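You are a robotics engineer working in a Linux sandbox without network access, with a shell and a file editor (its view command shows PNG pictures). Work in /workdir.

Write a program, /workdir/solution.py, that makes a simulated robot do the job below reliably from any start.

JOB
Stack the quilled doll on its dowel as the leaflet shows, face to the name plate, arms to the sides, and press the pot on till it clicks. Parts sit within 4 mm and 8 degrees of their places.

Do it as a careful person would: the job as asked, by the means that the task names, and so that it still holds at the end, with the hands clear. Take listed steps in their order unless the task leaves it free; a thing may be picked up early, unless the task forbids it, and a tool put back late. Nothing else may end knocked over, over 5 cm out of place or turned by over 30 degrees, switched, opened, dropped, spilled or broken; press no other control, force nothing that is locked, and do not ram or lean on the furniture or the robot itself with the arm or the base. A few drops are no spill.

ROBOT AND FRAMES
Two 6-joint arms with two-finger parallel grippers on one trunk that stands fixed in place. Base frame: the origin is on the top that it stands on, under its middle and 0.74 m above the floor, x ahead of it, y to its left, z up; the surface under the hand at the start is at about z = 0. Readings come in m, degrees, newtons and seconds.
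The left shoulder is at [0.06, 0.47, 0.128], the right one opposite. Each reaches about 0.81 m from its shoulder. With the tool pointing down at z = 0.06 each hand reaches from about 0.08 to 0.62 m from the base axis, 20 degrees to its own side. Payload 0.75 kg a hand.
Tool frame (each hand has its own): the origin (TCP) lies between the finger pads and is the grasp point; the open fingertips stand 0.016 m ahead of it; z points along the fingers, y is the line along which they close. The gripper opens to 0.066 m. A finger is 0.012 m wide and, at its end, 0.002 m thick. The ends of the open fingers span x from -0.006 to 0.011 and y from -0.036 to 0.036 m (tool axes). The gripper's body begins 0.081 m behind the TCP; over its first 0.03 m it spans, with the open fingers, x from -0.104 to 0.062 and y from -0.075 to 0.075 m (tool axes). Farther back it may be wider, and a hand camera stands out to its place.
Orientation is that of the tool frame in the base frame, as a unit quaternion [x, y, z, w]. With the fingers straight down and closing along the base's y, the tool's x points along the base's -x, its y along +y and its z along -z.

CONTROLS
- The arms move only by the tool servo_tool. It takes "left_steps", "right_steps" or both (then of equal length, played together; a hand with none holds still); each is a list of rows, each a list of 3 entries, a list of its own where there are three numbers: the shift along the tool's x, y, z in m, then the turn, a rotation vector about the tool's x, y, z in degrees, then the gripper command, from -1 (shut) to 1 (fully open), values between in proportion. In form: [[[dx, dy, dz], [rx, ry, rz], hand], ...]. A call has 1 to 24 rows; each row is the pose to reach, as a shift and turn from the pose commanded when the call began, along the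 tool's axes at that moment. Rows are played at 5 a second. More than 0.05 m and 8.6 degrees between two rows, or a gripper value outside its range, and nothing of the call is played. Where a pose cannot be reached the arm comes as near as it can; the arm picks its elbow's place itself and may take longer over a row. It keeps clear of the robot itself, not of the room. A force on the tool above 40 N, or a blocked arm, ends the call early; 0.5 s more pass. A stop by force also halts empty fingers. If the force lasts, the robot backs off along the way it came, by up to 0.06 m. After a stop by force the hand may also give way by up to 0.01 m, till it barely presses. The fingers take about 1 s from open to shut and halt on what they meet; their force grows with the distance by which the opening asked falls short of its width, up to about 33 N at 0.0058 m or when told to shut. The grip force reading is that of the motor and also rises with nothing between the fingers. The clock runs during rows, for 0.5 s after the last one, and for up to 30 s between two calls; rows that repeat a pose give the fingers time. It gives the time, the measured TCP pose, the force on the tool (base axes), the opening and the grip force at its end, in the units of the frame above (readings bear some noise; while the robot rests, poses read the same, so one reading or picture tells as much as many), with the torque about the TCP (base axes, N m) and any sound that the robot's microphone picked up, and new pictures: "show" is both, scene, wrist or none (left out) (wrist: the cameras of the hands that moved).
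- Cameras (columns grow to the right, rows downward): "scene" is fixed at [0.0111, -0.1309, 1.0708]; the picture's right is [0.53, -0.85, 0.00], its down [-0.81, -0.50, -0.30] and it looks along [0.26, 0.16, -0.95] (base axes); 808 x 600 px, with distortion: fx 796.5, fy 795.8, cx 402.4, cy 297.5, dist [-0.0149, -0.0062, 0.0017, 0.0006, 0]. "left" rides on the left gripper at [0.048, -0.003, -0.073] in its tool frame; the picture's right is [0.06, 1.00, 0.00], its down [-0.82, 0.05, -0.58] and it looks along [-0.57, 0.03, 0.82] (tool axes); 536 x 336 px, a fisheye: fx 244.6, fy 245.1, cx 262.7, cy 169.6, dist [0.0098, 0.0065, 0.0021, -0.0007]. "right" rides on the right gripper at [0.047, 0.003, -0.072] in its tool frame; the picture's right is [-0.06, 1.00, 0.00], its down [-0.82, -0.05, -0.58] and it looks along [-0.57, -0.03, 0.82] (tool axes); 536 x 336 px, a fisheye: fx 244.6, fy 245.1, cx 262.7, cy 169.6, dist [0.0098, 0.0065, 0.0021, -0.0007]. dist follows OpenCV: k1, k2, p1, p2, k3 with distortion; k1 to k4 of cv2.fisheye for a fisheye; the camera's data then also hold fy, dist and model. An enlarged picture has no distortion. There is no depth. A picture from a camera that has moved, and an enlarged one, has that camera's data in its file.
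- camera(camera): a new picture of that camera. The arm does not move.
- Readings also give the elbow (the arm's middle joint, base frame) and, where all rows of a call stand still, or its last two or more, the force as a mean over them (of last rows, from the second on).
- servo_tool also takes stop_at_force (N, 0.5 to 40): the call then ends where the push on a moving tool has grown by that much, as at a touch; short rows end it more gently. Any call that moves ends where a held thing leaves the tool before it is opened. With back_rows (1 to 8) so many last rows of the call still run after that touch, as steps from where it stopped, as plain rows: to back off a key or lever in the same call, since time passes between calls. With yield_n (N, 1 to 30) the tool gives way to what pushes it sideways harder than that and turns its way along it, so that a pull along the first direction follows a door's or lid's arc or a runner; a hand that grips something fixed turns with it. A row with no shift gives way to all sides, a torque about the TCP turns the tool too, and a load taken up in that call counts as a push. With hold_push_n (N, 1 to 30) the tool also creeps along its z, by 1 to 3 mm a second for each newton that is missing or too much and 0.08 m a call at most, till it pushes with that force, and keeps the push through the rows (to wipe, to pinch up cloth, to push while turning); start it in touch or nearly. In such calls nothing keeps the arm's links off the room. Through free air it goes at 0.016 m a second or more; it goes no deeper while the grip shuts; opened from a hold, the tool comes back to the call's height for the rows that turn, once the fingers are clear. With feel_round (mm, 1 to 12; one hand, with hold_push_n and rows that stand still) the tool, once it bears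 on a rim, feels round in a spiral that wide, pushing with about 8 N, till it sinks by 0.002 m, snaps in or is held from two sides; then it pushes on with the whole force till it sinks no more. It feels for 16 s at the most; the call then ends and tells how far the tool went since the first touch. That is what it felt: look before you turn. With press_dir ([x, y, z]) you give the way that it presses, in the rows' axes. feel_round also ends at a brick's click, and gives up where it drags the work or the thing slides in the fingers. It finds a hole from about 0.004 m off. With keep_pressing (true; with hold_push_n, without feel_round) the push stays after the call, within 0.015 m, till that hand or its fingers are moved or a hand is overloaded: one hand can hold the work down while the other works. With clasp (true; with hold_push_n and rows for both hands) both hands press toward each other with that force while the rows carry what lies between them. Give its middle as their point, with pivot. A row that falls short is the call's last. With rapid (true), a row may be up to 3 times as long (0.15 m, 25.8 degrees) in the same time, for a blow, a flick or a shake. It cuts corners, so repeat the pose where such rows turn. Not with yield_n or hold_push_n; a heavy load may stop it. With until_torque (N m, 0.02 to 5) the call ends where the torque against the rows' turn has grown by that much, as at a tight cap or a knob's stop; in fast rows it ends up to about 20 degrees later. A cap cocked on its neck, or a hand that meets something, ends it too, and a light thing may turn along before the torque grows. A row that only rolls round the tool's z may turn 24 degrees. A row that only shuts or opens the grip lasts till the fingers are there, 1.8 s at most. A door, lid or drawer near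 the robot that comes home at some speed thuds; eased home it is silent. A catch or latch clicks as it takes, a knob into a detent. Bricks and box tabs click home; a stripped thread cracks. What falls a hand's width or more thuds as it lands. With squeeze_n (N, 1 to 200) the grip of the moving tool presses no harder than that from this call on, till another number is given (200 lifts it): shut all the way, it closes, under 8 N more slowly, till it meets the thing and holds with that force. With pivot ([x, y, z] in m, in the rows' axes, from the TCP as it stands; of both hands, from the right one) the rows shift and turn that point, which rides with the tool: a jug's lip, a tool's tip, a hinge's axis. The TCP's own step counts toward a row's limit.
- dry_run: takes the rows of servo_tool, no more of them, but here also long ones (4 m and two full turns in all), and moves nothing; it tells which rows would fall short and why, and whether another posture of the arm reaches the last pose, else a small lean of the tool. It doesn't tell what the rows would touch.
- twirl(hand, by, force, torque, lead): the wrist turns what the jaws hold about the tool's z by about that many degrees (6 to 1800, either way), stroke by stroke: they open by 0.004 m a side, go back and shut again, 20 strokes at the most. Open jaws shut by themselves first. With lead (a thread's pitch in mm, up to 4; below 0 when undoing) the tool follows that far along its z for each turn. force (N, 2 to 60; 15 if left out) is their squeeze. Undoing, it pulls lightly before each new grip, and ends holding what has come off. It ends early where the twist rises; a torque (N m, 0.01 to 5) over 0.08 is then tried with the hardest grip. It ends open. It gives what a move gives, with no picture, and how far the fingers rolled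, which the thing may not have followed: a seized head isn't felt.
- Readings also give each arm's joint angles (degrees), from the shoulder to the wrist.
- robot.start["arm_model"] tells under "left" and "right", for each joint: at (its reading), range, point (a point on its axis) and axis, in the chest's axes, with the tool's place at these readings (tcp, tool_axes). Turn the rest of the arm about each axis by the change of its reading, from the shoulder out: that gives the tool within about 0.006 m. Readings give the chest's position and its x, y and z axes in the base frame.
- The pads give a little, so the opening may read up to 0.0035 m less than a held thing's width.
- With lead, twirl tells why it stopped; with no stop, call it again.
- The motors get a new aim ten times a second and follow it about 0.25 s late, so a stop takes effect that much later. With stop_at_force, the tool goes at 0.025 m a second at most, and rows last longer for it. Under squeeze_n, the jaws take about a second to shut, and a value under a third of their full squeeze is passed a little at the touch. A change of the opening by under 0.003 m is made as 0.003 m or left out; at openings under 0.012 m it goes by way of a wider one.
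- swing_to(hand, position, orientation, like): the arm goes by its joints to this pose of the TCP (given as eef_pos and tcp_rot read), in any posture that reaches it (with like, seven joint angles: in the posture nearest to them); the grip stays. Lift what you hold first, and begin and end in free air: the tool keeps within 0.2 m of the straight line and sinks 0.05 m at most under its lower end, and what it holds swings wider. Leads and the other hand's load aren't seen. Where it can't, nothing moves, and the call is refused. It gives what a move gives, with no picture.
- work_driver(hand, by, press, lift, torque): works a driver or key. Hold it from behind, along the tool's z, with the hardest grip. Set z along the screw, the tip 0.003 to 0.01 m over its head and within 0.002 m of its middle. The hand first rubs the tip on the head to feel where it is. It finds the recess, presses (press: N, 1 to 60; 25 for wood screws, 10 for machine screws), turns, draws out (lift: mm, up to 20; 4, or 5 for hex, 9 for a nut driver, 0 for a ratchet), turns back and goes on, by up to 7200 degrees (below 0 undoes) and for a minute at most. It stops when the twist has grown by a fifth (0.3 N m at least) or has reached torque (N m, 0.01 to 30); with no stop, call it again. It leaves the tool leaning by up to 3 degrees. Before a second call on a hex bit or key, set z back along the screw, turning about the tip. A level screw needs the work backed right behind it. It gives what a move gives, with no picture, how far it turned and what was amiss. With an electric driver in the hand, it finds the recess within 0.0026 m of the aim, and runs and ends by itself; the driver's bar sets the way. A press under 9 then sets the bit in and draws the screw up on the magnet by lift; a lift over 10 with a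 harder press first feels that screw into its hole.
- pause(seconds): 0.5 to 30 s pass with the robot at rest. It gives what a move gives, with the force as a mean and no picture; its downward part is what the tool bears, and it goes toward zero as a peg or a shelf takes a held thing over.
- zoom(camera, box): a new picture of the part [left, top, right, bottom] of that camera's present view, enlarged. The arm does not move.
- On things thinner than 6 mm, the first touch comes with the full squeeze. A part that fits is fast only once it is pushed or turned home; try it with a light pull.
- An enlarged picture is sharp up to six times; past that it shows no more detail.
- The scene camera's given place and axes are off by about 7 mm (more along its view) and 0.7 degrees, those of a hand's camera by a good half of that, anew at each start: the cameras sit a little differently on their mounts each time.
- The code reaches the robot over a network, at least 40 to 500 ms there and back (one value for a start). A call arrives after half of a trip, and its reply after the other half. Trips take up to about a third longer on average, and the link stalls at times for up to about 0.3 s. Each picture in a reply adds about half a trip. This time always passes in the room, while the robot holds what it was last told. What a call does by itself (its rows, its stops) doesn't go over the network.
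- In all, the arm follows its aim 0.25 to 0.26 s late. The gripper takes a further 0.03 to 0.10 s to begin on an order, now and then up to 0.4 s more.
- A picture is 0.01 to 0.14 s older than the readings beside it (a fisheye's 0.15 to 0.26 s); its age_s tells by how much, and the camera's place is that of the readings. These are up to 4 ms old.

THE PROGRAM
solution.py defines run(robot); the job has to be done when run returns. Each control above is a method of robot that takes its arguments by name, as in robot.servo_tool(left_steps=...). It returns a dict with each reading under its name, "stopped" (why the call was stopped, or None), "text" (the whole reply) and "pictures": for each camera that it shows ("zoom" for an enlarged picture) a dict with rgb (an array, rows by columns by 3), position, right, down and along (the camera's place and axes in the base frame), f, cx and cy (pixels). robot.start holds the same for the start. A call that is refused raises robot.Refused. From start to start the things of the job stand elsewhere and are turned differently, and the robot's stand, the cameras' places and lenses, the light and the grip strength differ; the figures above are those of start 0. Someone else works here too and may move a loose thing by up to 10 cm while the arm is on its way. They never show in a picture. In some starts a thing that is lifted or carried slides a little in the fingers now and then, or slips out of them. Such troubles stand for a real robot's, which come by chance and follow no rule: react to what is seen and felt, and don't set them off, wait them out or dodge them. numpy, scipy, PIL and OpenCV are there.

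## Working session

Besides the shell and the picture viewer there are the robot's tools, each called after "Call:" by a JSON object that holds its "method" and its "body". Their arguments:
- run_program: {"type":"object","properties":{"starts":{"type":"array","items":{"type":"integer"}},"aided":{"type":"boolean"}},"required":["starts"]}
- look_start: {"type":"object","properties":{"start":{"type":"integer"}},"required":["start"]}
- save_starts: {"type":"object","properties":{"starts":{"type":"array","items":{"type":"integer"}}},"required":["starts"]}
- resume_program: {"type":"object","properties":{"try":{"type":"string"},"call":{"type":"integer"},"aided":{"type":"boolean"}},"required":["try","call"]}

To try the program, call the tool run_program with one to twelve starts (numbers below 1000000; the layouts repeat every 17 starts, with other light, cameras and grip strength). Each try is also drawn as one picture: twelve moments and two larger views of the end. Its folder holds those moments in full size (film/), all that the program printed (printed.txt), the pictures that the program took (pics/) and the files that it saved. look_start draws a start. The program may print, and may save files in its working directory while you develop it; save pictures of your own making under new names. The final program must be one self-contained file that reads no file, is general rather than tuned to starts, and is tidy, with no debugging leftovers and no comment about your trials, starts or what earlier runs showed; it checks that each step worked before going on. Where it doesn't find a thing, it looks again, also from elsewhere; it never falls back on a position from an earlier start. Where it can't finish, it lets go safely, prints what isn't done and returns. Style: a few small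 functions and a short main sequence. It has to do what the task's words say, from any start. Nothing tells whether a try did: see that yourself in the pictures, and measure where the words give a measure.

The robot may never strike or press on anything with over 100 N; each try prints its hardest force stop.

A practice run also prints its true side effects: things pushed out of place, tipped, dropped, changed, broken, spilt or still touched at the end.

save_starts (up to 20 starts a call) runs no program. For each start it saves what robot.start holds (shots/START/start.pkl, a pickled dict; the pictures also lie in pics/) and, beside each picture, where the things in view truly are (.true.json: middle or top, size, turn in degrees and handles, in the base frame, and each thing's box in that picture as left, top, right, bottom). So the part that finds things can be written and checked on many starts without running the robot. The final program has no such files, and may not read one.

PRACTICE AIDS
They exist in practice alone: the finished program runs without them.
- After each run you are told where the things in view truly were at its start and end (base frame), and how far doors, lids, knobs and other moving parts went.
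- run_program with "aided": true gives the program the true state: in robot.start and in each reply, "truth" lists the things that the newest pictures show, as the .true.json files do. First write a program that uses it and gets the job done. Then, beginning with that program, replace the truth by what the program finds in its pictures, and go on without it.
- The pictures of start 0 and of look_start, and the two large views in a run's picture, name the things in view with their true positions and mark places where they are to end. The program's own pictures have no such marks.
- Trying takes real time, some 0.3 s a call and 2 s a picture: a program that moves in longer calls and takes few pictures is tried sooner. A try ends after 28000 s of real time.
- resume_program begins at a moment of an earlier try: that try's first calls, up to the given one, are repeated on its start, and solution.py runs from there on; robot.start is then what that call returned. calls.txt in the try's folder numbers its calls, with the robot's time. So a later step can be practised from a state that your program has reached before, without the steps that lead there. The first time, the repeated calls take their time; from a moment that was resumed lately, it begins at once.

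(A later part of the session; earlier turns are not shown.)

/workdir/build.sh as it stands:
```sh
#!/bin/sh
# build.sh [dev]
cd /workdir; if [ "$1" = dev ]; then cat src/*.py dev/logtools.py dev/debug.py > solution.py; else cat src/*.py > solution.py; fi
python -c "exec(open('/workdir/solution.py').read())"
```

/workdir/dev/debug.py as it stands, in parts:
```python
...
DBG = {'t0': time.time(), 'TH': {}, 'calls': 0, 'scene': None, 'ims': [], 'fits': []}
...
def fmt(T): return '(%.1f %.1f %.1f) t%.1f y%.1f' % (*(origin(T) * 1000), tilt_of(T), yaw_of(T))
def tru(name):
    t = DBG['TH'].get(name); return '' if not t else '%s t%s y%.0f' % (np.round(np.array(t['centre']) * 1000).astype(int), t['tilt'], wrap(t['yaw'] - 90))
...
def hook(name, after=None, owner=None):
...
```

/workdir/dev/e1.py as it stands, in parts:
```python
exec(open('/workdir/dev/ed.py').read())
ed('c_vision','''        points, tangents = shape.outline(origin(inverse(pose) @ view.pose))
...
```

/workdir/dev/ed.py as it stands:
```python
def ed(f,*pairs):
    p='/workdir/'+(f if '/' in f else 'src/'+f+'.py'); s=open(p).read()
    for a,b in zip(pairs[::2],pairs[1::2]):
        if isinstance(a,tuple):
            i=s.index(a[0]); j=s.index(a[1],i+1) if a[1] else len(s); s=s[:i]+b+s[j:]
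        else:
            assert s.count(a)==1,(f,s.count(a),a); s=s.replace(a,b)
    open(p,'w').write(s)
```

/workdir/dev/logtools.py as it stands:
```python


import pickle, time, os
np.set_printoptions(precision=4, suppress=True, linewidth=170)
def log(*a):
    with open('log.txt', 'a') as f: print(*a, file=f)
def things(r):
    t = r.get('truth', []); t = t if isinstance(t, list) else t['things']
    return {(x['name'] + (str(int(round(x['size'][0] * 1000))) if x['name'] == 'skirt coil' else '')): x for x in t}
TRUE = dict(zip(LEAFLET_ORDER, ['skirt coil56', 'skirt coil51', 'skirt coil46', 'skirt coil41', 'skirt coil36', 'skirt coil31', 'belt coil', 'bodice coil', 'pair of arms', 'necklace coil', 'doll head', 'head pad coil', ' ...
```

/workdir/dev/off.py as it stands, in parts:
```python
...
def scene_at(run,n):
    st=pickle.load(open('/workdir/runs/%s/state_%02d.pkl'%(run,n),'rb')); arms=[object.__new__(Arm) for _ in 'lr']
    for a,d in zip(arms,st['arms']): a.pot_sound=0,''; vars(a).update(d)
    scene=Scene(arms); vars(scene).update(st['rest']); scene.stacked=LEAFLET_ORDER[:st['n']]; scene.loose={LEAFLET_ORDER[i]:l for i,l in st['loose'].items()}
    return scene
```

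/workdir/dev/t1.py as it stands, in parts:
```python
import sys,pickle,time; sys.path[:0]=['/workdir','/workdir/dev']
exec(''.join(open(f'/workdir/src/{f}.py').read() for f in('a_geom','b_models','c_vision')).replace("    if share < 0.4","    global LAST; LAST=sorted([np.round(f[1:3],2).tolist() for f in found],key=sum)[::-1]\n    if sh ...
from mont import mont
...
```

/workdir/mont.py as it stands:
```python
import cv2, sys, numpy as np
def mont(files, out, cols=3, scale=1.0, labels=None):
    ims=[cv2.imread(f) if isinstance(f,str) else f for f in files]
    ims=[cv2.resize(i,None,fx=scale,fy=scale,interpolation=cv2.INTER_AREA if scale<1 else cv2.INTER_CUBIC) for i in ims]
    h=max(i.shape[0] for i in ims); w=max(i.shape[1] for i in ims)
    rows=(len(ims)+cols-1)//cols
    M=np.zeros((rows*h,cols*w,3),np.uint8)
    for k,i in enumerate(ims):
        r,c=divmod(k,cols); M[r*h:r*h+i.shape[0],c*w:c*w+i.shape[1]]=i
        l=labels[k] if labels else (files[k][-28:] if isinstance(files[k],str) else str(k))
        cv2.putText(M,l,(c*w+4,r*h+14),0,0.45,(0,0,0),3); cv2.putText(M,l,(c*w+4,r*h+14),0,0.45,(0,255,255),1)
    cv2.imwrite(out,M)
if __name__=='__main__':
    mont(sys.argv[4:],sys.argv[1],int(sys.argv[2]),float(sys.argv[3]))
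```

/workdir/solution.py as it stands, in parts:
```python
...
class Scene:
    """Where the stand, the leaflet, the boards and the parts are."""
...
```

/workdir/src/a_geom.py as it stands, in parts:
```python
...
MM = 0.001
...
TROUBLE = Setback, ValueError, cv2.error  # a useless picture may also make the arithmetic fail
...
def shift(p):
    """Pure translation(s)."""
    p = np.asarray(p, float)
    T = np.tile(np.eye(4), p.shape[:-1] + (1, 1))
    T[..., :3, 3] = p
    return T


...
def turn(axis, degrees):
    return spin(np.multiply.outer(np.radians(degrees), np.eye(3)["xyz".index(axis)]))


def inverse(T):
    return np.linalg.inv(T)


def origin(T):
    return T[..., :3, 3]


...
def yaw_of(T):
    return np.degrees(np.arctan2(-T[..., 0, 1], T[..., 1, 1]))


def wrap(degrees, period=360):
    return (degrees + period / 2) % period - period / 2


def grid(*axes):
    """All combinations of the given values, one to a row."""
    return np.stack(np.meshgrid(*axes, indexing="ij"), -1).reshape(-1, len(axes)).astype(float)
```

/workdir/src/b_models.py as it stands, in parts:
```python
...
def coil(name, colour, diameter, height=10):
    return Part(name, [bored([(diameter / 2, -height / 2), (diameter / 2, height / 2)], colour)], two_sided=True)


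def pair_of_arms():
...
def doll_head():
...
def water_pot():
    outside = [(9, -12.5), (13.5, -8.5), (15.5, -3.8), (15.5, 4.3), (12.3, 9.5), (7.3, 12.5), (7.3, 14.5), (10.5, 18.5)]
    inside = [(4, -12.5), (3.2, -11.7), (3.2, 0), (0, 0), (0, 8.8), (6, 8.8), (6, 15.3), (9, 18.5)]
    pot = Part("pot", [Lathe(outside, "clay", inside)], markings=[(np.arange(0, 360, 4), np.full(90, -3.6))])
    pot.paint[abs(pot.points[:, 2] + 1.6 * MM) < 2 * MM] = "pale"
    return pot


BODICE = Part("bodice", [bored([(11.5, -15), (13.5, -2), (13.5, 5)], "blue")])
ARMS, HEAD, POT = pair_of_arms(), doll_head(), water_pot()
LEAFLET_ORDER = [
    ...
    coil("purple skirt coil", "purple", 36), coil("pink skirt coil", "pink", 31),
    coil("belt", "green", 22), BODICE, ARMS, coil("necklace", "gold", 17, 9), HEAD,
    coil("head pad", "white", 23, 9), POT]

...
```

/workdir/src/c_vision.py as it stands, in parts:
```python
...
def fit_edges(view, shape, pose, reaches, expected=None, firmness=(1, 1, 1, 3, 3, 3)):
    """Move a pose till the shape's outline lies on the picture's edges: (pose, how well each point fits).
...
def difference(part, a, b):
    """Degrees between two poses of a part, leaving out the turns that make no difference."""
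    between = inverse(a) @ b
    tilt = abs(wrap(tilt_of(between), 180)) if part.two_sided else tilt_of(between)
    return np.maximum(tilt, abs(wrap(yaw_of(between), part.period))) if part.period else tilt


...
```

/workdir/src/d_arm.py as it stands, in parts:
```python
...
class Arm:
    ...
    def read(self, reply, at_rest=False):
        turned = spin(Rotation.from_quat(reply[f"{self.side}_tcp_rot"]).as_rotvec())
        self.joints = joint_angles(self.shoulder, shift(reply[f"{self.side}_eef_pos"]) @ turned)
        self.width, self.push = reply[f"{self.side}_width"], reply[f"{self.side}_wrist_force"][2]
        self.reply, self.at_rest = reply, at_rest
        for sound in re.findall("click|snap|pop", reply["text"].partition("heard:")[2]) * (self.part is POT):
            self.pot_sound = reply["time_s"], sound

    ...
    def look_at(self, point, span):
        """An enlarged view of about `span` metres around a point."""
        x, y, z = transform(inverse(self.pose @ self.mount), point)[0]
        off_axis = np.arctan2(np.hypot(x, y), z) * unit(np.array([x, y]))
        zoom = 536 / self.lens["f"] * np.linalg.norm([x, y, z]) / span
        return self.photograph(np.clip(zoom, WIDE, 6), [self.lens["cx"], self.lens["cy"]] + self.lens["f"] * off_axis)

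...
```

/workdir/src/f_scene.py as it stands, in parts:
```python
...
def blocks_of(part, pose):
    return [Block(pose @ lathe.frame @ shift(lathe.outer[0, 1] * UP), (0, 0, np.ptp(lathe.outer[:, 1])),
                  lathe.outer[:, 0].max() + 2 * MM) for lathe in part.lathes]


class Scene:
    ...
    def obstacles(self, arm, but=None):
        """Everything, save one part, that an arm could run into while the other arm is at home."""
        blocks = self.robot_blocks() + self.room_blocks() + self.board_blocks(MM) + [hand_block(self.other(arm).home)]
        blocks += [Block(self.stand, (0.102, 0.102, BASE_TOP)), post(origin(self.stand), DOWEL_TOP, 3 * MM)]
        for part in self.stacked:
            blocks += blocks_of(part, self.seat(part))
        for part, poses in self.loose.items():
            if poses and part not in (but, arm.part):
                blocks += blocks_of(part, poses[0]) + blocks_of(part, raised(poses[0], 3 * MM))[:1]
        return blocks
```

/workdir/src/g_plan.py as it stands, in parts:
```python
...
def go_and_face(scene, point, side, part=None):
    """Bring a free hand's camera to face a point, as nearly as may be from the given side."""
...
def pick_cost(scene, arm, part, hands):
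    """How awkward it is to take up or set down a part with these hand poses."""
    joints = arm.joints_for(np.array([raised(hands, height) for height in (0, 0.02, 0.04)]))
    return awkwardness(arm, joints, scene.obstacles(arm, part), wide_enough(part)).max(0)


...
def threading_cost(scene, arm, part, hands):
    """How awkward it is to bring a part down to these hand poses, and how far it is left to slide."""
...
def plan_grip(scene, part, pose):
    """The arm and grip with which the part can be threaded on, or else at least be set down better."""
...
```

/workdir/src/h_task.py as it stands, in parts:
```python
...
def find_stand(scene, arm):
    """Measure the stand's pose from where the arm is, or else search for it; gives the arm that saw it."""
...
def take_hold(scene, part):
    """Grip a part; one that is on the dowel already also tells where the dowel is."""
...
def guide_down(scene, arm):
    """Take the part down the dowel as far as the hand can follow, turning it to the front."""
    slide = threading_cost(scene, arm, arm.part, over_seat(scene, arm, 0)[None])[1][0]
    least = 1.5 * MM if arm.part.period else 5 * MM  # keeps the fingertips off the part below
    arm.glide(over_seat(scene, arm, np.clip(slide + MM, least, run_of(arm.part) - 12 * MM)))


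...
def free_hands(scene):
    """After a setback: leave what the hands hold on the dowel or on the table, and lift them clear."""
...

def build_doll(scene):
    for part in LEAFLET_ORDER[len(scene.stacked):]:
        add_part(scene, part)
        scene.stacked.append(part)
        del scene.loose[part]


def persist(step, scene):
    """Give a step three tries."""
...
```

```bash
cd /workdir && cp -r src dev/src_v5 && python - <<'E'
exec(open('/workdir/dev/ed.py').read())
ed('b_models','''ARMS, HEAD, POT = pair_of_arms(), doll_head(), water_pot()''','''ARMS, NECKLACE, HEAD, POT = pair_of_arms(), coil("necklace", "gold", 17, 9), doll_head(), water_pot()''',
'''BODICE, ARMS, coil("necklace", "gold", 17, 9), HEAD,
    coil("head pad", "white", 23, 9), POT]''','''BODICE, ARMS, NECKLACE, HEAD, coil("head pad", "white", 23, 9), POT]''')
ed('f_scene','''        for part in self.stacked:
            blocks += blocks_of(part, self.seat(part))
''','''        for part in self.stacked:
            if part not in self.loose:
                blocks += blocks_of(part, self.seat(part))
''')
ed('h_task','''def build_doll(scene):
''','''def sight_arms(scene):
    """The pose of the doll's arms once they are on the dowel."""
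    arm = find_stand(scene, go_and_face(scene, origin(scene.seat(NECKLACE)), next(scene.sides)))
    seat = scene.seat(ARMS)
    view = arm.look_at(origin(seat), 0.16)
    starts = shift(grid([-2, 0, 2], [-2, 0, 2], [0])[:, None] * MM) @ seat @ turn("z", range(-40, 41, 4))
    pose, _ = max((fit_edges(view, ARMS, start, (8, 5, 3, 2), firmness=(1, 1, 1, 60, 60, 3))
                   for start in np.vstack(starts)), key=lambda entry: entry[1].mean())
    return seat @ turn("z", yaw_of(inverse(seat) @ pose))


def square_arms(scene):
    """Turn the doll's arms back to the sides if putting the necklace on has jolted them round."""
    for _ in range(4):
        with suppress(*TROUBLE):
            pose = sight_arms(scene)
            if difference(ARMS, scene.seat(ARMS), pose) < 4:
                return
            scene.loose[ARMS] = [pose]
            guide_down(scene, take_hold(scene, ARMS))
        free_hands(scene)
        scene.loose.pop(ARMS, None)
    print("The doll's arms could not be made square to the stand.")


def build_doll(scene):
''','''        del scene.loose[part]
''','''        del scene.loose[part]
        if part is NECKLACE:
            square_arms(scene)
''')
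E
cat > dev/t75.py <<'E'
exec(open('/workdir/dev/off.py').read())
import time
for d in sorted(glob.glob('/workdir/runs/*/state_10.pkl'))[-26:]:
    run=d.split('/')[-2]; sc=scene_at(run,10); T=sc.seat(ARMS)@turn('z',8); sc.loose[ARMS]=[T]
    try:
        a,g=plan_grip(sc,ARMS,T); a.part=ARMS; a.hold=inverse(g)
        c,s=threading_cost(sc,a,ARMS,(sc.seat(ARMS)@g)[None])
        print(run,a.side,'tilt %.0f head %.0f pick %.2f thr %.2f slide %.1f'%(np.degrees(np.arctan2(g[2,0],-g[2,2])),wrap(yaw_of(g)+180),pick_cost(sc,a,ARMS,(T@g)[None])[0],c[0],s[0]*1000))
    except Setback as e: print(run,e)
E
timeout 550 python dev/t75.py
```

```text
020_start17 right tilt 28 head -80 pick 0.09 thr 0.15 slide 3.0
020_start23 left tilt 21 head 60 pick 0.09 thr 0.17 slide 3.0
020_start25 left tilt 28 head 80 pick 0.09 thr 0.14 slide 3.0
020_start27 right tilt 28 head -80 pick 0.09 thr 0.15 slide 3.0
020_start31 right tilt 21 head -60 pick 0.09 thr 0.18 slide 3.0
020_start32 left tilt 28 head 80 pick 0.11 thr 0.15 slide 3.0
020_start4 right tilt 28 head -80 pick 0.10 thr 0.17 slide 3.0
020_start5 left tilt 28 head 80 pick 0.08 thr 0.15 slide 3.0
023_start22 left tilt 28 head 80 pick 0.08 thr 0.15 slide 3.0
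023_start28 right tilt 28 head -80 pick 0.08 thr 0.15 slide 3.0
023_start31 right tilt 21 head -60 pick 0.09 thr 0.18 slide 3.0
023_start40 left tilt 21 head 60 pick 0.09 thr 0.17 slide 3.0
023_start48 right tilt 21 head -60 pick 0.09 thr 0.17 slide 3.0
023_start65 right tilt 21 head -60 pick 0.09 thr 0.18 slide 3.0
026_start114 right tilt 21 head -60 pick 0.09 thr 0.18 slide 3.0
030_start108 left tilt 21 head 60 pick 0.09 thr 0.17 slide 3.0
030_start114 right tilt 21 head -60 pick 0.09 thr 0.18 slide 3.0
030_start1704 right tilt 28 head -80 pick 0.10 thr 0.17 slide 3.0
030_start1706 left tilt 21 head 60 pick 0.09 thr 0.18 slide 3.0
032_start136 right tilt 28 head -80 pick 0.09 thr 0.15 slide 3.0
032_start147 right tilt 28 head -80 pick 0.08 thr 0.14 slide 3.0
032_start152 right tilt 28 head -80 pick 0.08 thr 0.15 slide 3.0
036_start148 right tilt 21 head -60 pick 0.09 thr 0.18 slide 3.0
036_start181 right tilt 28 head -80 pick 0.08 thr 0.15 slide 3.0
036_start184 right tilt 21 head -60 pick 0.09 thr 0.18 slide 3.0
036_start186 right tilt 28 head -80 pick 0.08 thr 0.15 slide 3.0
```

```bash
cd /workdir && ./build.sh dev && cat >> solution.py <<'E'
_seat = Scene.seat
def _wrong_seat(self, part):
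    k = int(abs(self.arms[0].lens["f"]) * 10) % 4
    return _seat(self, part) @ turn("z", [7, -9, 15, -7][k] if part is ARMS and len(self.stacked) == 8 else 0)
Scene.seat = _wrong_seat
hook('sight_arms', lambda r, sc: log(DBG['calls'], 'SIGHT ARMS', fmt(r), 'off %.1f' % yaw_of(inverse(sc.stand) @ r), tru('pair of arms'), tru('doll stand')))
E
python -c "import solution"
```

```text
(no output)
```

Call:
{"method": "run_program", "body": {"starts": [205,208,210,211], "aided": true}}

```text
start 205: the program ran to its end; ended at 1129 s after 716 calls; force stops 0; side effects: none; picture: runs/040_start205/film.png
truly, at the start (base frame, m): doll stand middle [0.2, -0.075, 0.09], turned -90.0 degrees; skirt coil middle [0.152, 0.266, 0.005], turned -127.0 degrees; skirt coil middle [0.162, 0.085, 0.013], turned 61.0 degrees; skirt coil middle [0.322, 0.075, 0.013], turned -143.0 degrees; skirt coil middle [0.234, 0.253, 0.005], turned 154.0 degrees; skirt coil middle [0.073, 0.088, 0.005], turned -97.0 degrees; skirt coil middle [0.152, 0.171, 0.013], turned -156.0 degrees; belt coil middle [0.161, -0.153, 0.005], turned 158.0 degrees; bodice coil middle [0.315, -0.124, 0.01], turned -180.0 degrees; pair of arms middle [0.419, -0.339, 0.018], turned 69.0 degrees; necklace coil middle [0.221, -0.317, 0.013], turned -153.0 degrees; doll head middle [0.253, -0.451, 0.013], turned -24.0 degrees; head pad coil middle [0.325, 0.0, 0.005], turned -61.0 degrees; water pot middle [0.259, -0.279, 0.024], turned -89.0 degrees; board of skirt coils middle [0.24, 0.11, 0.004], turned -90.0 degrees; doll leaflet middle [0.505, 0.057, 0.133], turned -83.0 degrees
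truly, at the end (base frame, m): doll stand middle [0.2, -0.077, 0.09], turned -90.0 degrees; skirt coil middle [0.2, -0.076, 0.029], turned 44.0 degrees; skirt coil middle [0.2, -0.077, 0.039], turned -49.0 degrees; skirt coil middle [0.2, -0.077, 0.049], turned -115.0 degrees; skirt coil middle [0.2, -0.077, 0.059], turned -166.0 degrees; skirt coil middle [0.2, -0.077, 0.069], turned -58.0 degrees; skirt coil middle [0.2, -0.077, 0.078], turned 57.0 degrees; belt coil middle [0.2, -0.077, 0.088], turned -87.0 degrees; bodice coil middle [0.2, -0.077, 0.103], turned -159.0 degrees; pair of arms middle [0.2, -0.077, 0.131], turned 93.0 degrees; necklace coil middle [0.2, -0.077, 0.128], turned -51.0 degrees; doll head middle [0.204, -0.077, 0.145], turned -88.0 degrees; head pad coil middle [0.201, -0.077, 0.163], turned -35.0 degrees; water pot middle [0.2, -0.077, 0.184], turned 72.0 degrees; board of doll parts middle [0.259, -0.279, 0.004], turned -89.0 degrees; board of skirt coils middle [0.24, 0.11, 0.004], turned -90.0 degrees

start 208: the program ran to its end; ended at 1010 s after 680 calls; force stops 0; side effects: none; picture: runs/040_start208/film.png
truly, at the start (base frame, m): doll stand middle [0.188, -0.028, 0.09], turned -93.0 degrees; skirt coil middle [0.301, 0.163, 0.013], turned 28.0 degrees; skirt coil middle [0.128, 0.099, 0.011], turned 28.0 degrees; skirt coil middle [0.307, -0.1, 0.01], turned -3.0 degrees; skirt coil middle [0.324, 0.013, 0.005], turned -116.0 degrees; skirt coil middle [0.186, 0.299, 0.005], turned -16.0 degrees; skirt coil middle [0.265, 0.091, 0.013], turned -12.0 degrees; belt coil middle [0.227, -0.109, 0.01], turned -65.0 degrees; bodice coil middle [0.18, -0.209, 0.018], turned -119.0 degrees; pair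 of arms middle [0.41, -0.177, 0.018], turned -21.0 degrees; necklace coil middle [0.291, -0.177, 0.013], turned 50.0 degrees; doll head middle [0.296, -0.351, 0.013], turned -89.0 degrees; head pad coil middle [0.298, -0.3, 0.013], turned -156.0 degrees; water pot middle [0.24, -0.21, 0.024], turned -90.0 degrees; doll leaflet middle [0.481, 0.108, 0.133], turned -91.0 degrees; board of skirt coils middle [0.24, 0.16, 0.004], turned -90.0 degrees
truly, at the end (base frame, m): doll stand middle [0.186, -0.029, 0.09], turned -93.0 degrees; skirt coil middle [0.187, -0.029, 0.029], turned -12.0 degrees; skirt coil middle [0.186, -0.029, 0.039], turned 35.0 degrees; skirt coil middle [0.186, -0.029, 0.049], turned 24.0 degrees; skirt coil middle [0.186, -0.029, 0.059], turned 122.0 degrees; skirt coil middle [0.186, -0.029, 0.069], turned 43.0 degrees; skirt coil middle [0.186, -0.029, 0.078], turned -152.0 degrees; belt coil middle [0.186, -0.029, 0.088], turned -22.0 degrees; bodice coil middle [0.186, -0.029, 0.103], turned 55.0 degrees; pair of arms middle [0.186, -0.029, 0.131], turned 87.0 degrees; necklace coil middle [0.186, -0.029, 0.128], turned -43.0 degrees; doll head middle [0.19, -0.029, 0.145], turned -94.0 degrees; head pad coil middle [0.186, -0.029, 0.163], turned 42.0 degrees; water pot middle [0.186, -0.029, 0.184], turned -153.0 degrees; board of doll parts middle [0.24, -0.211, 0.004], turned -90.0 degrees; board of skirt coils middle [0.24, 0.16, 0.004], turned -90.0 degrees

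start 210: the program ran to its end; ended at 1156 s after 693 calls; force stops 0; side effects: none; picture: runs/040_start210/film.png
truly, at the start (base frame, m): doll stand middle [0.125, -0.011, 0.09], turned -100.0 degrees; skirt coil middle [0.236, 0.337, 0.005], turned 20.0 degrees; skirt coil middle [0.13, 0.093, 0.013], turned 8.0 degrees; skirt coil middle [0.259, 0.046, 0.009], turned 53.0 degrees; skirt coil middle [0.037, 0.197, 0.005], turned -149.0 degrees; skirt coil middle [0.163, 0.218, 0.013], turned -53.0 degrees; skirt coil middle [0.156, 0.313, 0.005], turned -56.0 degrees; belt coil middle [0.144, -0.128, 0.013], turned -169.0 degrees; bodice coil middle [0.157, -0.262, 0.018], turned -10.0 degrees; pair of arms middle [0.398, -0.281, 0.018], turned -81.0 degrees; necklace coil middle [0.283, -0.156, 0.013], turned -93.0 degrees; doll head middle [0.269, -0.087, 0.013], turned 131.0 degrees; head pad coil middle [0.163, -0.356, 0.005], turned 29.0 degrees; water pot middle [0.203, -0.219, 0.024], turned -93.0 degrees; doll leaflet middle [0.421, 0.125, 0.133], turned -86.0 degrees; board of skirt coils middle [0.19, 0.16, 0.004], turned -90.0 degrees
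truly, at the end (base frame, m): doll stand middle [0.125, -0.015, 0.09], turned -99.0 degrees; skirt coil middle [0.124, -0.015, 0.029], turned 2.0 degrees; skirt coil middle [0.124, -0.015, 0.039], turned 20.0 degrees; skirt coil middle [0.124, -0.015, 0.049], turned 14.0 degrees; skirt coil middle [0.125, -0.015, 0.059], turned 23.0 degrees; skirt coil middle [0.125, -0.015, 0.069], turned 118.0 degrees; skirt coil middle [0.125, -0.015, 0.078], turned 108.0 degrees; belt coil middle [0.125, -0.015, 0.088], turned -8.0 degrees; bodice coil middle [0.125, -0.015, 0.103], turned -80.0 degrees; pair of arms middle [0.125, -0.015, 0.131], turned -100.0 degrees; necklace coil middle [0.125, -0.015, 0.128], turned -100.0 degrees; doll head middle [0.128, -0.016, 0.145], turned -100.0 degrees; head pad coil middle [0.125, -0.014, 0.163], turned -63.0 degrees; water pot middle [0.125, -0.015, 0.184], turned 138.0 degrees; board of doll parts middle [0.204, -0.218, 0.004], turned -93.0 degrees; doll leaflet middle [0.421, 0.125, 0.133], turned -86.0 degrees

start 211: the program ran to its end; ended at 1059 s after 683 calls; force stops 0; side effects: none; picture: runs/040_start211/film.png
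truly, at the start (base frame, m): doll stand middle [0.25, -0.025, 0.09], turned -90.0 degrees; skirt coil middle [0.365, 0.128, 0.013], turned -176.0 degrees; skirt coil middle [0.28, 0.07, 0.013], turned 95.0 degrees; skirt coil middle [0.235, 0.207, 0.013], turned 6.0 degrees; skirt coil middle [0.126, 0.168, 0.005], turned 170.0 degrees; skirt coil middle [0.38, 0.022, 0.005], turned 23.0 degrees; skirt coil middle [0.169, 0.243, 0.005], turned 167.0 degrees; belt coil middle [0.189, -0.104, 0.005], turned 87.0 degrees; bodice coil middle [0.37, -0.1, 0.018], turned 10.0 degrees; pair of arms middle [0.461, -0.131, 0.018], turned -159.0 degrees; necklace coil middle [0.272, -0.364, 0.005], turned -144.0 degrees; doll head middle [0.401, -0.365, 0.013], turned -58.0 degrees; head pad coil middle [0.426, -0.236, 0.008], turned 175.0 degrees; water pot middle [0.309, -0.195, 0.024], turned -89.0 degrees; board of skirt coils middle [0.29, 0.16, 0.004], turned -90.0 degrees; board of doll parts middle [0.309, -0.195, 0.004], turned -89.0 degrees
truly, at the end (base frame, m): doll stand middle [0.25, -0.028, 0.09], turned -90.0 degrees; skirt coil middle [0.249, -0.028, 0.029], turned -108.0 degrees; skirt coil middle [0.249, -0.028, 0.039], turned -4.0 degrees; skirt coil middle [0.249, -0.027, 0.049], turned 39.0 degrees; skirt coil middle [0.249, -0.027, 0.059], turned 39.0 degrees; skirt coil middle [0.249, -0.028, 0.069], turned 11.0 degrees; skirt coil middle [0.25, -0.028, 0.078], turned 33.0 degrees; belt coil middle [0.25, -0.027, 0.088], turned -148.0 degrees; bodice coil middle [0.25, -0.027, 0.103], turned 24.0 degrees; pair of arms middle [0.25, -0.027, 0.131], turned -90.0 degrees; necklace coil middle [0.25, -0.028, 0.128], turned 133.0 degrees; doll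 head middle [0.254, -0.027, 0.145], turned -90.0 degrees; head pad coil middle [0.25, -0.028, 0.163], turned -167.0 degrees; water pot middle [0.25, -0.028, 0.184], turned -140.0 degrees; board of doll parts middle [0.309, -0.195, 0.004], turned -89.0 degrees; board of skirt coils middle [0.286, 0.16, 0.004], turned -90.0 degrees
```

```bash
cd /workdir; for s in 205 208 210 211; do echo "== $s"; sed -n '/STATE 9/,$p' runs/040_start$s/log.txt | grep -E "SIGHT ARMS|!!|TURNED|MOVED (doll stand|pair)|PLAN pair|approach" | cut -c1-170 | head -14; cat runs/040_start$s/printed.txt | tail -2; done; ./build.sh; awk 'length>120' solution.py | wc -l; diff solution.py dev/final_v5.py | grep -c '^[<>]'
```

```text
== 205
544   approach (211.2 -319.9 11.7) t10.4 y0.7 share 0.74 fit [1.64] [ 221 -317   13] t0 y117
582 SIGHT ARMS (193.1 -80.1 118.4) t0.0 y-165.5 off 14.7 [200 -77 131] t0 y15 [200 -76  90] t0 y-180
582 PLAN pair of arms pick 0.09 right tilt 28 heading -80 [ 59.   2. 111.  30.  51. 109.]
585   approach (192.7 -80.0 118.0) t0.4 y-165.2 share 0.67 fit [1.32] [200 -77 131] t0 y15
592 ## MOVED pair of arms [0.2, -0.076, 0.135] [0.2, -0.076, 0.131] 0
592 ## TURNED pair of arms 90.0 92.0
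598 SIGHT ARMS (193.3 -79.4 119.2) t0.0 y-178.1 off 2.2 [200 -76 131] t0 y2 [200 -76  90] t0 y-180
602   approach (243.0 -456.4 14.0) t0.2 y-113.9 share 0.75 fit [1.65] [ 253 -451   13] t0 y-114
645   approach (316.6 -2.6 4.2) t0.7 y0.0 share 0.82 fit [1.72] [325   0   5] t0 y-151
670 ## TURNED pair of arms 92.0 93.0
670 ## TURNED doll head -90.0 -89.0
671 ## TURNED doll head -89.0 -88.0
678   approach (250.9 -281.1 19.5) t1.1 y-0.0 share 0.78 fit [1.67] [ 259 -279   24] t0 y-179
== 208
512   approach (290.3 -174.9 12.5) t3.1 y-0.1 share 0.76 fit [1.65] [ 291 -178   13] t0 y-39
539 ## TURNED pair of arms 102.0 103.0
547 SIGHT ARMS (184.9 -26.9 116.9) t0.0 y-167.2 off 15.6 [186 -29 131] t0 y13 [186 -29  90] t0 y177
547 PLAN pair of arms pick 0.09 right tilt 28 heading -80 [ 65.   9. 102.  24.  52. 117.]
550   approach (184.4 -26.8 116.3) t0.5 y-166.8 share 0.63 fit [1.26] [186 -29 131] t0 y13
557 ## MOVED pair of arms [0.187, -0.029, 0.135] [0.186, -0.029, 0.131] 0
563 SIGHT ARMS (184.6 -26.2 116.7) t0.0 y177.4 off 0.1 [186 -29 131] t0 y-3 [186 -29  90] t0 y177
566   approach (292.5 -348.1 15.6) t0.3 y-178.7 share 0.73 fit [1.63] [ 296 -351   13] t0 y-179
593 ## TURNED doll head -93.0 -94.0
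608   approach (297.7 -298.1 12.8) t0.5 y0.0 share 0.77 fit [1.67] [ 298 -301   13] t0 y115
642   approach (240.2 -208.5 19.2) t0.5 y-0.0 share 0.83 fit [1.73] [ 240 -211   24] t0 y-180
== 210
518   approach (279.2 -157.8 11.4) t5.9 y-0.3 share 0.73 fit [1.62] [ 284 -156   13] t0 y176
553 SIGHT ARMS (122.8 -16.9 119.4) t0.0 y-176.5 off 13.0 [125 -15 131] t0 y-176 [125 -15  90] t0 y170
553 PLAN pair of arms pick 0.11 left tilt 21 heading 60 [ -78.   16.   90.  -13.   58. -136.]
558   approach (121.0 -16.5 118.3) t0.6 y-176.5 share 0.63 fit [1.2] [125 -15 131] t0 y-176
564 ## MOVED pair of arms [0.125, -0.015, 0.136] [0.125, -0.015, 0.131] 0
573 SIGHT ARMS (121.5 -17.0 119.7) t0.0 y169.7 off -0.5 [125 -15 131] t0 y170 [125 -15  90] t0 y170
576   approach (267.1 -85.7 15.4) t40.0 y41.7 share 0.69 fit [1.57] [269 -87  13] t42 y41
624   approach (158.8 -357.7 4.9) t3.5 y0.1 share 0.76 fit [1.65] [ 163 -356    5] t0 y-61
656   approach (199.7 -219.3 19.7) t0.5 y-0.0 share 0.83 fit [1.73] [ 204 -218   24] t0 y177
685 ## TURNED doll stand -100.0 -99.0
== 211
514   approach (270.7 -362.3 4.5) t6.3 y-0.2 share 0.74 fit [1.62] [ 272 -364    5] t0 y126
553 SIGHT ARMS (248.4 -27.5 117.8) t0.0 y-164.6 off 15.3 [250 -27 131] t0 y-165 [250 -28  90] t0 y-180
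553 PLAN pair of arms pick 0.08 right tilt 28 heading -80 [ 57.  15.  93.  26.  59. 109.]
557   approach (248.2 -26.5 118.0) t0.3 y-164.7 share 0.64 fit [1.27] [250 -27 131] t0 y-165
571 SIGHT ARMS (248.2 -27.3 118.3) t0.0 y-180.0 off -0.0 [250 -28 131] t0 y-180 [250 -28  90] t0 y-180
574   approach (396.8 -365.7 15.0) t0.1 y-147.8 share 0.71 fit [1.6] [ 401 -365   13] t0 y-148
615   approach (424.5 -234.1 8.4) t21.1 y0.1 share 0.76 fit [1.66] [ 426 -236    8] t21 y85
649   approach (307.7 -193.8 20.0) t0.2 y-0.0 share 0.85 fit [1.74] [ 309 -195   24] t0 y-179
0
35
```

```bash
cd /workdir && cp solution.py dev/final_v6.py; grep -nE "open\(|pickle|truth|imwrite|TODO|debug|_wrong" solution.py; python -c "import solution; print('ok')"; wc -l solution.py
```

```text
ok
1645 solution.py
```

Call:
{"method": "run_program", "body": {"starts": [206,207,214,215,216,217,218,219], "aided": false}}

```text
start 206: the program ran to its end; ended at 1322 s after 698 calls; force stops 0; side effects: none; picture: runs/041_start206/film.png
truly, at the start (base frame, m): doll stand middle [0.285, -0.045, 0.09], turned -86.0 degrees; skirt coil middle [0.407, 0.272, 0.013], turned 88.0 degrees; skirt coil middle [0.323, 0.086, 0.013], turned 154.0 degrees; skirt coil middle [0.408, 0.153, 0.013], turned -18.0 degrees; skirt coil middle [0.43, 0.038, 0.005], turned 129.0 degrees; skirt coil middle [0.243, 0.245, 0.013], turned -3.0 degrees; skirt coil middle [0.446, -0.074, 0.005], turned 140.0 degrees; belt coil middle [0.133, 0.074, 0.005], turned 156.0 degrees; bodice coil middle [0.371, -0.103, 0.014], turned -104.0 degrees; pair of arms middle [0.434, -0.177, 0.026], turned 94.0 degrees; necklace coil middle [0.543, -0.232, 0.005], turned -173.0 degrees; doll head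 middle [0.547, -0.173, 0.013], turned 99.0 degrees; head pad coil middle [0.293, -0.228, 0.013], turned 149.0 degrees; water pot middle [0.34, -0.21, 0.024], turned -90.0 degrees; board of skirt coils middle [0.344, 0.173, 0.004], turned -83.0 degrees; board of doll parts middle [0.34, -0.21, 0.004], turned -90.0 degrees
truly, at the end (base frame, m): doll stand middle [0.191, -0.02, 0.09], turned -83.0 degrees; skirt coil middle [0.19, -0.02, 0.029], turned 79.0 degrees; skirt coil middle [0.191, -0.021, 0.039], turned 37.0 degrees; skirt coil middle [0.191, -0.021, 0.049], turned -52.0 degrees; skirt coil middle [0.191, -0.021, 0.059], turned -4.0 degrees; skirt coil middle [0.191, -0.021, 0.069], turned 85.0 degrees; skirt coil middle [0.191, -0.021, 0.078], turned -75.0 degrees; belt coil middle [0.191, -0.021, 0.088], turned 172.0 degrees; bodice coil middle [0.191, -0.021, 0.103], turned -69.0 degrees; pair of arms middle [0.191, -0.021, 0.131], turned 97.0 degrees; necklace coil middle [0.191, -0.021, 0.128], turned -158.0 degrees; doll head middle [0.194, -0.02, 0.145], turned -83.0 degrees; head pad coil middle [0.191, -0.02, 0.163], turned -36.0 degrees; water pot middle [0.191, -0.02, 0.184], turned 97.0 degrees; board of doll parts middle [0.341, -0.21, 0.004], turned -90.0 degrees; board of skirt coils middle [0.339, 0.172, 0.004], turned -82.0 degrees

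start 207: the program ran to its end; ended at 1177 s after 702 calls; force stops 0; side effects: none; picture: runs/041_start207/film.png
truly, at the start (base frame, m): doll stand middle [0.312, -0.039, 0.09], turned -86.0 degrees; skirt coil middle [0.26, 0.308, 0.005], turned 133.0 degrees; skirt coil middle [0.22, 0.098, 0.011], turned -54.0 degrees; skirt coil middle [0.428, 0.3, 0.005], turned -20.0 degrees; skirt coil middle [0.419, -0.021, 0.005], turned -85.0 degrees; skirt coil middle [0.383, 0.117, 0.013], turned -35.0 degrees; skirt coil middle [0.445, 0.117, 0.011], turned -151.0 degrees; belt coil middle [0.289, 0.113, 0.013], turned 27.0 degrees; bodice coil middle [0.25, -0.412, 0.01], turned -110.0 degrees; pair of arms middle [0.422, -0.134, 0.026], turned -92.0 degrees; necklace coil middle [0.274, -0.203, 0.013], turned 113.0 degrees; doll head middle [0.394, 0.062, 0.021], turned -87.0 degrees; head pad coil middle [0.365, -0.347, 0.005], turned 64.0 degrees; water pot middle [0.34, -0.21, 0.024], turned -90.0 degrees; board of doll parts middle [0.34, -0.21, 0.004], turned -90.0 degrees; board of skirt coils middle [0.332, 0.148, 0.004], turned -88.0 degrees
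truly, at the end (base frame, m): doll stand middle [0.311, -0.036, 0.09], turned -86.0 degrees; skirt coil middle [0.311, -0.035, 0.029], turned 46.0 degrees; skirt coil middle [0.311, -0.035, 0.039], turned 79.0 degrees; skirt coil middle [0.311, -0.035, 0.049], turned 63.0 degrees; skirt coil middle [0.31, -0.035, 0.059], turned -61.0 degrees; skirt coil middle [0.311, -0.035, 0.069], turned 60.0 degrees; skirt coil middle [0.31, -0.035, 0.078], turned -166.0 degrees; belt coil middle [0.31, -0.036, 0.088], turned -9.0 degrees; bodice coil middle [0.311, -0.036, 0.103], turned 163.0 degrees; pair of arms middle [0.311, -0.036, 0.131], turned -87.0 degrees; necklace coil middle [0.311, -0.036, 0.128], turned -114.0 degrees; doll head middle [0.314, -0.035, 0.145], turned -86.0 degrees; head pad coil middle [0.31, -0.035, 0.163], turned 58.0 degrees; water pot middle [0.311, -0.036, 0.184], turned 164.0 degrees; board of doll parts middle [0.34, -0.21, 0.004], turned -90.0 degrees; board of skirt coils middle [0.33, 0.15, 0.004], turned -89.0 degrees

start 214: the program ran to its end; ended at 1155 s after 682 calls; force stops 0; side effects: none; picture: runs/041_start214/film.png
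truly, at the start (base frame, m): doll stand middle [0.236, -0.018, 0.09], turned -88.0 degrees; skirt coil middle [0.015, 0.14, 0.005], turned -142.0 degrees; skirt coil middle [0.209, 0.081, 0.013], turned 17.0 degrees; skirt coil middle [0.369, 0.046, 0.009], turned 165.0 degrees; skirt coil middle [0.173, 0.164, 0.01], turned -82.0 degrees; skirt coil middle [0.286, 0.313, 0.005], turned -89.0 degrees; skirt coil middle [0.376, -0.077, 0.005], turned 116.0 degrees; belt coil middle [0.21, -0.105, 0.009], turned 1.0 degrees; bodice coil middle [0.297, -0.301, 0.018], turned 101.0 degrees; pair of arms middle [0.343, -0.188, 0.026], turned -84.0 degrees; necklace coil middle [0.241, -0.258, 0.013], turned -63.0 degrees; doll head middle [0.472, -0.209, 0.013], turned -70.0 degrees; head pad coil middle [0.387, -0.3, 0.013], turned 21.0 degrees; water pot middle [0.29, -0.21, 0.024], turned -90.0 degrees; board of skirt coils middle [0.29, 0.16, 0.004], turned -90.0 degrees; doll leaflet middle [0.549, 0.113, 0.133], turned -81.0 degrees
truly, at the end (base frame, m): doll stand middle [0.236, -0.019, 0.09], turned -88.0 degrees; skirt coil middle [0.235, -0.019, 0.029], turned 99.0 degrees; skirt coil middle [0.236, -0.02, 0.039], turned -100.0 degrees; skirt coil middle [0.236, -0.02, 0.049], turned 135.0 degrees; skirt coil middle [0.236, -0.02, 0.059], turned -15.0 degrees; skirt coil middle [0.235, -0.02, 0.069], turned -79.0 degrees; skirt coil middle [0.236, -0.02, 0.078], turned 86.0 degrees; belt coil middle [0.236, -0.02, 0.088], turned 31.0 degrees; bodice coil middle [0.236, -0.02, 0.103], turned -35.0 degrees; pair of arms middle [0.236, -0.02, 0.131], turned 91.0 degrees; necklace coil middle [0.235, -0.02, 0.128], turned -140.0 degrees; doll head middle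 [0.239, -0.02, 0.145], turned -88.0 degrees; head pad coil middle [0.235, -0.02, 0.163], turned -81.0 degrees; water pot middle [0.236, -0.019, 0.184], turned -125.0 degrees; board of doll parts middle [0.289, -0.211, 0.004], turned -90.0 degrees; board of skirt coils middle [0.29, 0.16, 0.004], turned -90.0 degrees

start 215: the program ran to its end; ended at 1156 s after 687 calls; force stops 0; side effects: none; picture: runs/041_start215/film.png
truly, at the start (base frame, m): doll stand middle [0.277, -0.025, 0.09], turned -89.0 degrees; skirt coil middle [0.392, 0.006, 0.005], turned 168.0 degrees; skirt coil middle [0.311, 0.102, 0.013], turned -114.0 degrees; skirt coil middle [0.336, 0.305, 0.005], turned -61.0 degrees; skirt coil middle [0.155, 0.137, 0.005], turned -133.0 degrees; skirt coil middle [0.185, 0.255, 0.005], turned 42.0 degrees; skirt coil middle [0.425, 0.174, 0.013], turned -58.0 degrees; belt coil middle [0.294, -0.138, 0.013], turned -159.0 degrees; bodice coil middle [0.47, -0.28, 0.013], turned 100.0 degrees; pair of arms middle [0.539, -0.217, 0.018], turned -113.0 degrees; necklace coil middle [0.416, -0.205, 0.013], turned 143.0 degrees; doll head middle [0.319, -0.346, 0.013], turned -175.0 degrees; head pad coil middle [0.418, -0.124, 0.013], turned -61.0 degrees; water pot middle [0.34, -0.21, 0.024], turned -90.0 degrees; board of skirt coils middle [0.34, 0.16, 0.004], turned -90.0 degrees; board of doll parts middle [0.34, -0.21, 0.004], turned -90.0 degrees
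truly, at the end (base frame, m): doll stand middle [0.276, -0.025, 0.09], turned -89.0 degrees; skirt coil middle [0.276, -0.025, 0.029], turned 80.0 degrees; skirt coil middle [0.276, -0.026, 0.039], turned 119.0 degrees; skirt coil middle [0.276, -0.026, 0.049], turned -57.0 degrees; skirt coil middle [0.276, -0.026, 0.059], turned 180.0 degrees; skirt coil middle [0.276, -0.026, 0.069], turned -129.0 degrees; skirt coil middle [0.276, -0.026, 0.078], turned 159.0 degrees; belt coil middle [0.276, -0.026, 0.088], turned -122.0 degrees; bodice coil middle [0.276, -0.026, 0.103], turned -122.0 degrees; pair of arms middle [0.276, -0.026, 0.131], turned -86.0 degrees; necklace coil middle [0.276, -0.026, 0.128], turned 117.0 degrees; doll head middle [0.28, -0.026, 0.145], turned -87.0 degrees; head pad coil middle [0.276, -0.026, 0.163], turned -135.0 degrees; water pot middle [0.276, -0.025, 0.184], turned 154.0 degrees; board of doll parts middle [0.342, -0.208, 0.004], turned -90.0 degrees; board of skirt coils middle [0.34, 0.16, 0.004], turned -90.0 degrees

start 216: the program ran to its end; ended at 1085 s after 715 calls; force stops 0; side effects: none; picture: runs/041_start216/film.png
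truly, at the start (base frame, m): doll stand middle [0.187, -0.045, 0.09], turned -93.0 degrees; skirt coil middle [0.06, 0.168, 0.005], turned -118.0 degrees; skirt coil middle [0.131, 0.067, 0.01], turned 40.0 degrees; skirt coil middle [0.258, 0.318, 0.005], turned -13.0 degrees; skirt coil middle [0.062, 0.278, 0.005], turned 123.0 degrees; skirt coil middle [0.308, -0.069, 0.005], turned -57.0 degrees; skirt coil middle [0.302, 0.119, 0.013], turned 22.0 degrees; belt coil middle [0.209, -0.165, 0.013], turned 109.0 degrees; bodice coil middle [0.329, -0.13, 0.018], turned -83.0 degrees; pair of arms middle [0.345, -0.318, 0.022], turned 144.0 degrees; necklace coil middle [0.129, -0.353, 0.005], turned -57.0 degrees; doll head middle [0.35, -0.001, 0.013], turned 84.0 degrees; head pad coil middle [0.443, -0.158, 0.005], turned -84.0 degrees; water pot middle [0.24, -0.21, 0.024], turned -90.0 degrees; doll leaflet middle [0.493, 0.114, 0.133], turned -90.0 degrees; board of skirt coils middle [0.259, 0.141, 0.004], turned -94.0 degrees
truly, at the end (base frame, m): doll stand middle [0.187, -0.047, 0.09], turned -92.0 degrees; skirt coil middle [0.187, -0.048, 0.029], turned 99.0 degrees; skirt coil middle [0.187, -0.047, 0.039], turned 88.0 degrees; skirt coil middle [0.187, -0.047, 0.049], turned 4.0 degrees; skirt coil middle [0.187, -0.047, 0.059], turned -68.0 degrees; skirt coil middle [0.187, -0.048, 0.069], turned -29.0 degrees; skirt coil middle [0.187, -0.048, 0.078], turned -120.0 degrees; belt coil middle [0.187, -0.047, 0.088], turned -85.0 degrees; bodice coil middle [0.187, -0.048, 0.103], turned -66.0 degrees; pair of arms middle [0.187, -0.048, 0.131], turned -92.0 degrees; doll head middle [0.191, -0.047, 0.145], turned -92.0 degrees; head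 pad coil middle [0.187, -0.048, 0.163], turned -49.0 degrees; water pot middle [0.187, -0.047, 0.184], turned -164.0 degrees; board of doll parts middle [0.24, -0.21, 0.004], turned -90.0 degrees; board of skirt coils middle [0.259, 0.141, 0.004], turned -94.0 degrees; doll leaflet middle [0.493, 0.114, 0.133], turned -90.0 degrees

start 217: the program ran to its end; ended at 1306 s after 998 calls; force stops 0; side effects: none; picture: runs/041_start217/film.png
truly, at the start (base frame, m): doll stand middle [0.264, -0.066, 0.09], turned -82.0 degrees; skirt coil middle [0.192, 0.282, 0.005], turned -4.0 degrees; skirt coil middle [0.225, 0.062, 0.013], turned -90.0 degrees; skirt coil middle [0.324, 0.261, 0.005], turned 151.0 degrees; skirt coil middle [0.077, 0.1, 0.005], turned -131.0 degrees; skirt coil middle [0.285, 0.175, 0.013], turned 71.0 degrees; skirt coil middle [0.226, 0.179, 0.013], turned 35.0 degrees; belt coil middle [0.256, -0.182, 0.013], turned -150.0 degrees; bodice coil middle [0.282, -0.419, 0.01], turned -161.0 degrees; pair of arms middle [0.389, -0.257, 0.026], turned -176.0 degrees; necklace coil middle [0.192, -0.428, 0.005], turned -31.0 degrees; doll head middle [0.352, -0.313, 0.021], turned -169.0 degrees; head pad coil middle [0.335, -0.199, 0.013], turned 166.0 degrees; water pot middle [0.29, -0.26, 0.024], turned -90.0 degrees; board of skirt coils middle [0.29, 0.11, 0.004], turned -90.0 degrees; board of doll parts middle [0.29, -0.26, 0.004], turned -90.0 degrees
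truly, at the end (base frame, m): doll stand middle [0.267, -0.071, 0.09], turned -83.0 degrees; skirt coil middle [0.268, -0.07, 0.029], turned -112.0 degrees; skirt coil middle [0.267, -0.071, 0.039], turned 107.0 degrees; skirt coil middle [0.267, -0.071, 0.049], turned -106.0 degrees; skirt coil middle [0.268, -0.071, 0.059], turned 15.0 degrees; skirt coil middle [0.268, -0.071, 0.069], turned 18.0 degrees; skirt coil middle [0.267, -0.07, 0.078], turned 164.0 degrees; belt coil middle [0.267, -0.07, 0.088], turned -123.0 degrees; bodice coil middle [0.267, -0.07, 0.103], turned 116.0 degrees; pair of arms middle [0.267, -0.07, 0.131], turned 97.0 degrees; necklace coil middle [0.267, -0.071, 0.128], turned -130.0 degrees; doll head middle [0.271, -0.07, 0.145], turned -83.0 degrees; head pad coil middle [0.267, -0.071, 0.163], turned 153.0 degrees; water pot middle [0.267, -0.071, 0.184], turned -163.0 degrees; board of doll parts middle [0.29, -0.26, 0.004], turned -90.0 degrees; board of skirt coils middle [0.29, 0.11, 0.004], turned -90.0 degrees
Setback: the orange skirt coil does not go on the dowel.

start 218: the program ran to its end; ended at 1132 s after 708 calls; force stops 0; side effects: none; picture: runs/041_start218/film.png
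truly, at the start (base frame, m): doll stand middle [0.176, -0.037, 0.09], turned -91.0 degrees; skirt coil middle [0.319, 0.169, 0.013], turned 16.0 degrees; skirt coil middle [0.124, 0.077, 0.013], turned -57.0 degrees; skirt coil middle [0.338, 0.284, 0.005], turned -59.0 degrees; skirt coil middle [0.286, -0.058, 0.005], turned 99.0 degrees; skirt coil middle [0.243, 0.105, 0.013], turned -5.0 degrees; skirt coil middle [0.128, 0.186, 0.013], turned 15.0 degrees; belt coil middle [0.228, -0.152, 0.013], turned -28.0 degrees; bodice coil middle [0.417, -0.248, 0.01], turned 132.0 degrees; pair of arms middle [0.309, 0.027, 0.019], turned -29.0 degrees; necklace coil middle [0.376, -0.186, 0.005], turned -88.0 degrees; doll head middle [0.206, -0.339, 0.013], turned 108.0 degrees; head pad coil middle [0.343, -0.298, 0.013], turned -154.0 degrees; water pot middle [0.24, -0.21, 0.024], turned -90.0 degrees; doll leaflet middle [0.503, 0.083, 0.133], turned -94.0 degrees; board of skirt coils middle [0.223, 0.142, 0.004], turned -90.0 degrees
truly, at the end (base frame, m): doll stand middle [0.176, -0.037, 0.09], turned -91.0 degrees; skirt coil middle [0.176, -0.037, 0.029], turned -24.0 degrees; skirt coil middle [0.176, -0.038, 0.039], turned -28.0 degrees; skirt coil middle [0.176, -0.037, 0.049], turned -68.0 degrees; skirt coil middle [0.176, -0.037, 0.059], turned 119.0 degrees; skirt coil middle [0.176, -0.038, 0.069], turned -141.0 degrees; skirt coil middle [0.176, -0.038, 0.078], turned -141.0 degrees; belt coil middle [0.176, -0.038, 0.088], turned -69.0 degrees; bodice coil middle [0.176, -0.038, 0.103], turned 162.0 degrees; pair of arms middle [0.176, -0.037, 0.131], turned -91.0 degrees; necklace coil middle [0.176, -0.037, 0.128], turned 161.0 degrees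; doll head middle [0.18, -0.038, 0.145], turned -91.0 degrees; head pad coil middle [0.176, -0.038, 0.163], turned 98.0 degrees; water pot middle [0.176, -0.037, 0.184], turned -150.0 degrees; board of doll parts middle [0.24, -0.209, 0.004], turned -90.0 degrees; board of skirt coils middle [0.225, 0.14, 0.004], turned -89.0 degrees
Setback: the head needs another grip.

start 219: the program ran to its end; ended at 1040 s after 675 calls; force stops 0; side effects: none; picture: runs/041_start219/film.png
truly, at the start (base frame, m): doll stand middle [0.206, -0.039, 0.09], turned -97.0 degrees; skirt coil middle [0.328, 0.196, 0.013], turned 62.0 degrees; skirt coil middle [0.188, 0.121, 0.013], turned 149.0 degrees; skirt coil middle [0.32, 0.021, 0.005], turned -172.0 degrees; skirt coil middle [0.222, 0.344, 0.005], turned -56.0 degrees; skirt coil middle [0.073, 0.19, 0.005], turned 44.0 degrees; skirt coil middle [0.315, 0.123, 0.013], turned -106.0 degrees; belt coil middle [0.192, -0.184, 0.013], turned -180.0 degrees; bodice coil middle [0.327, -0.07, 0.01], turned 58.0 degrees; pair of arms middle [0.195, -0.34, 0.021], turned -82.0 degrees; necklace coil middle [0.285, -0.261, 0.013], turned -78.0 degrees; doll head middle [0.24, -0.143, 0.021], turned 172.0 degrees; head pad coil middle [0.36, -0.261, 0.009], turned -180.0 degrees; water pot middle [0.246, -0.218, 0.024], turned -88.0 degrees; doll leaflet middle [0.502, 0.114, 0.133], turned -88.0 degrees; board of skirt coils middle [0.237, 0.174, 0.004], turned -92.0 degrees
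truly, at the end (base frame, m): doll stand middle [0.207, -0.042, 0.09], turned -97.0 degrees; skirt coil middle [0.207, -0.042, 0.029], turned 26.0 degrees; skirt coil middle [0.207, -0.041, 0.039], turned 15.0 degrees; skirt coil middle [0.206, -0.041, 0.049], turned -150.0 degrees; skirt coil middle [0.207, -0.041, 0.059], turned -2.0 degrees; skirt coil middle [0.207, -0.041, 0.069], turned -110.0 degrees; skirt coil middle [0.207, -0.041, 0.078], turned 112.0 degrees; belt coil middle [0.207, -0.041, 0.088], turned -27.0 degrees; bodice coil middle [0.207, -0.041, 0.103], turned 81.0 degrees; pair of arms middle [0.207, -0.041, 0.131], turned 81.0 degrees; necklace coil middle [0.207, -0.041, 0.128], turned 150.0 degrees; doll head middle [0.21, -0.042, 0.145], turned -97.0 degrees; head pad coil middle [0.206, -0.042, 0.163], turned -53.0 degrees; water pot middle [0.207, -0.042, 0.184], turned -157.0 degrees; board of doll parts middle [0.245, -0.218, 0.004], turned -88.0 degrees; board of skirt coils middle [0.237, 0.174, 0.004], turned -92.0 degrees
```

```bash
cd /workdir; f=""; for s in 206 207 214 215 216 217 218 219; do f="$f $(ls runs/041_start$s/pics/*zoom.png | sort -V | tail -18 | head -1)"; done; python mont.py v/a.png 4 0.7 $f; ls runs/041_start217/pics/*zoom.png | wc -l; python mont.py v/b.png 10 0.29 $(ls runs/041_start217/pics/*zoom.png | sort -V | sed -n 62,161p)
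```

```text
275
```

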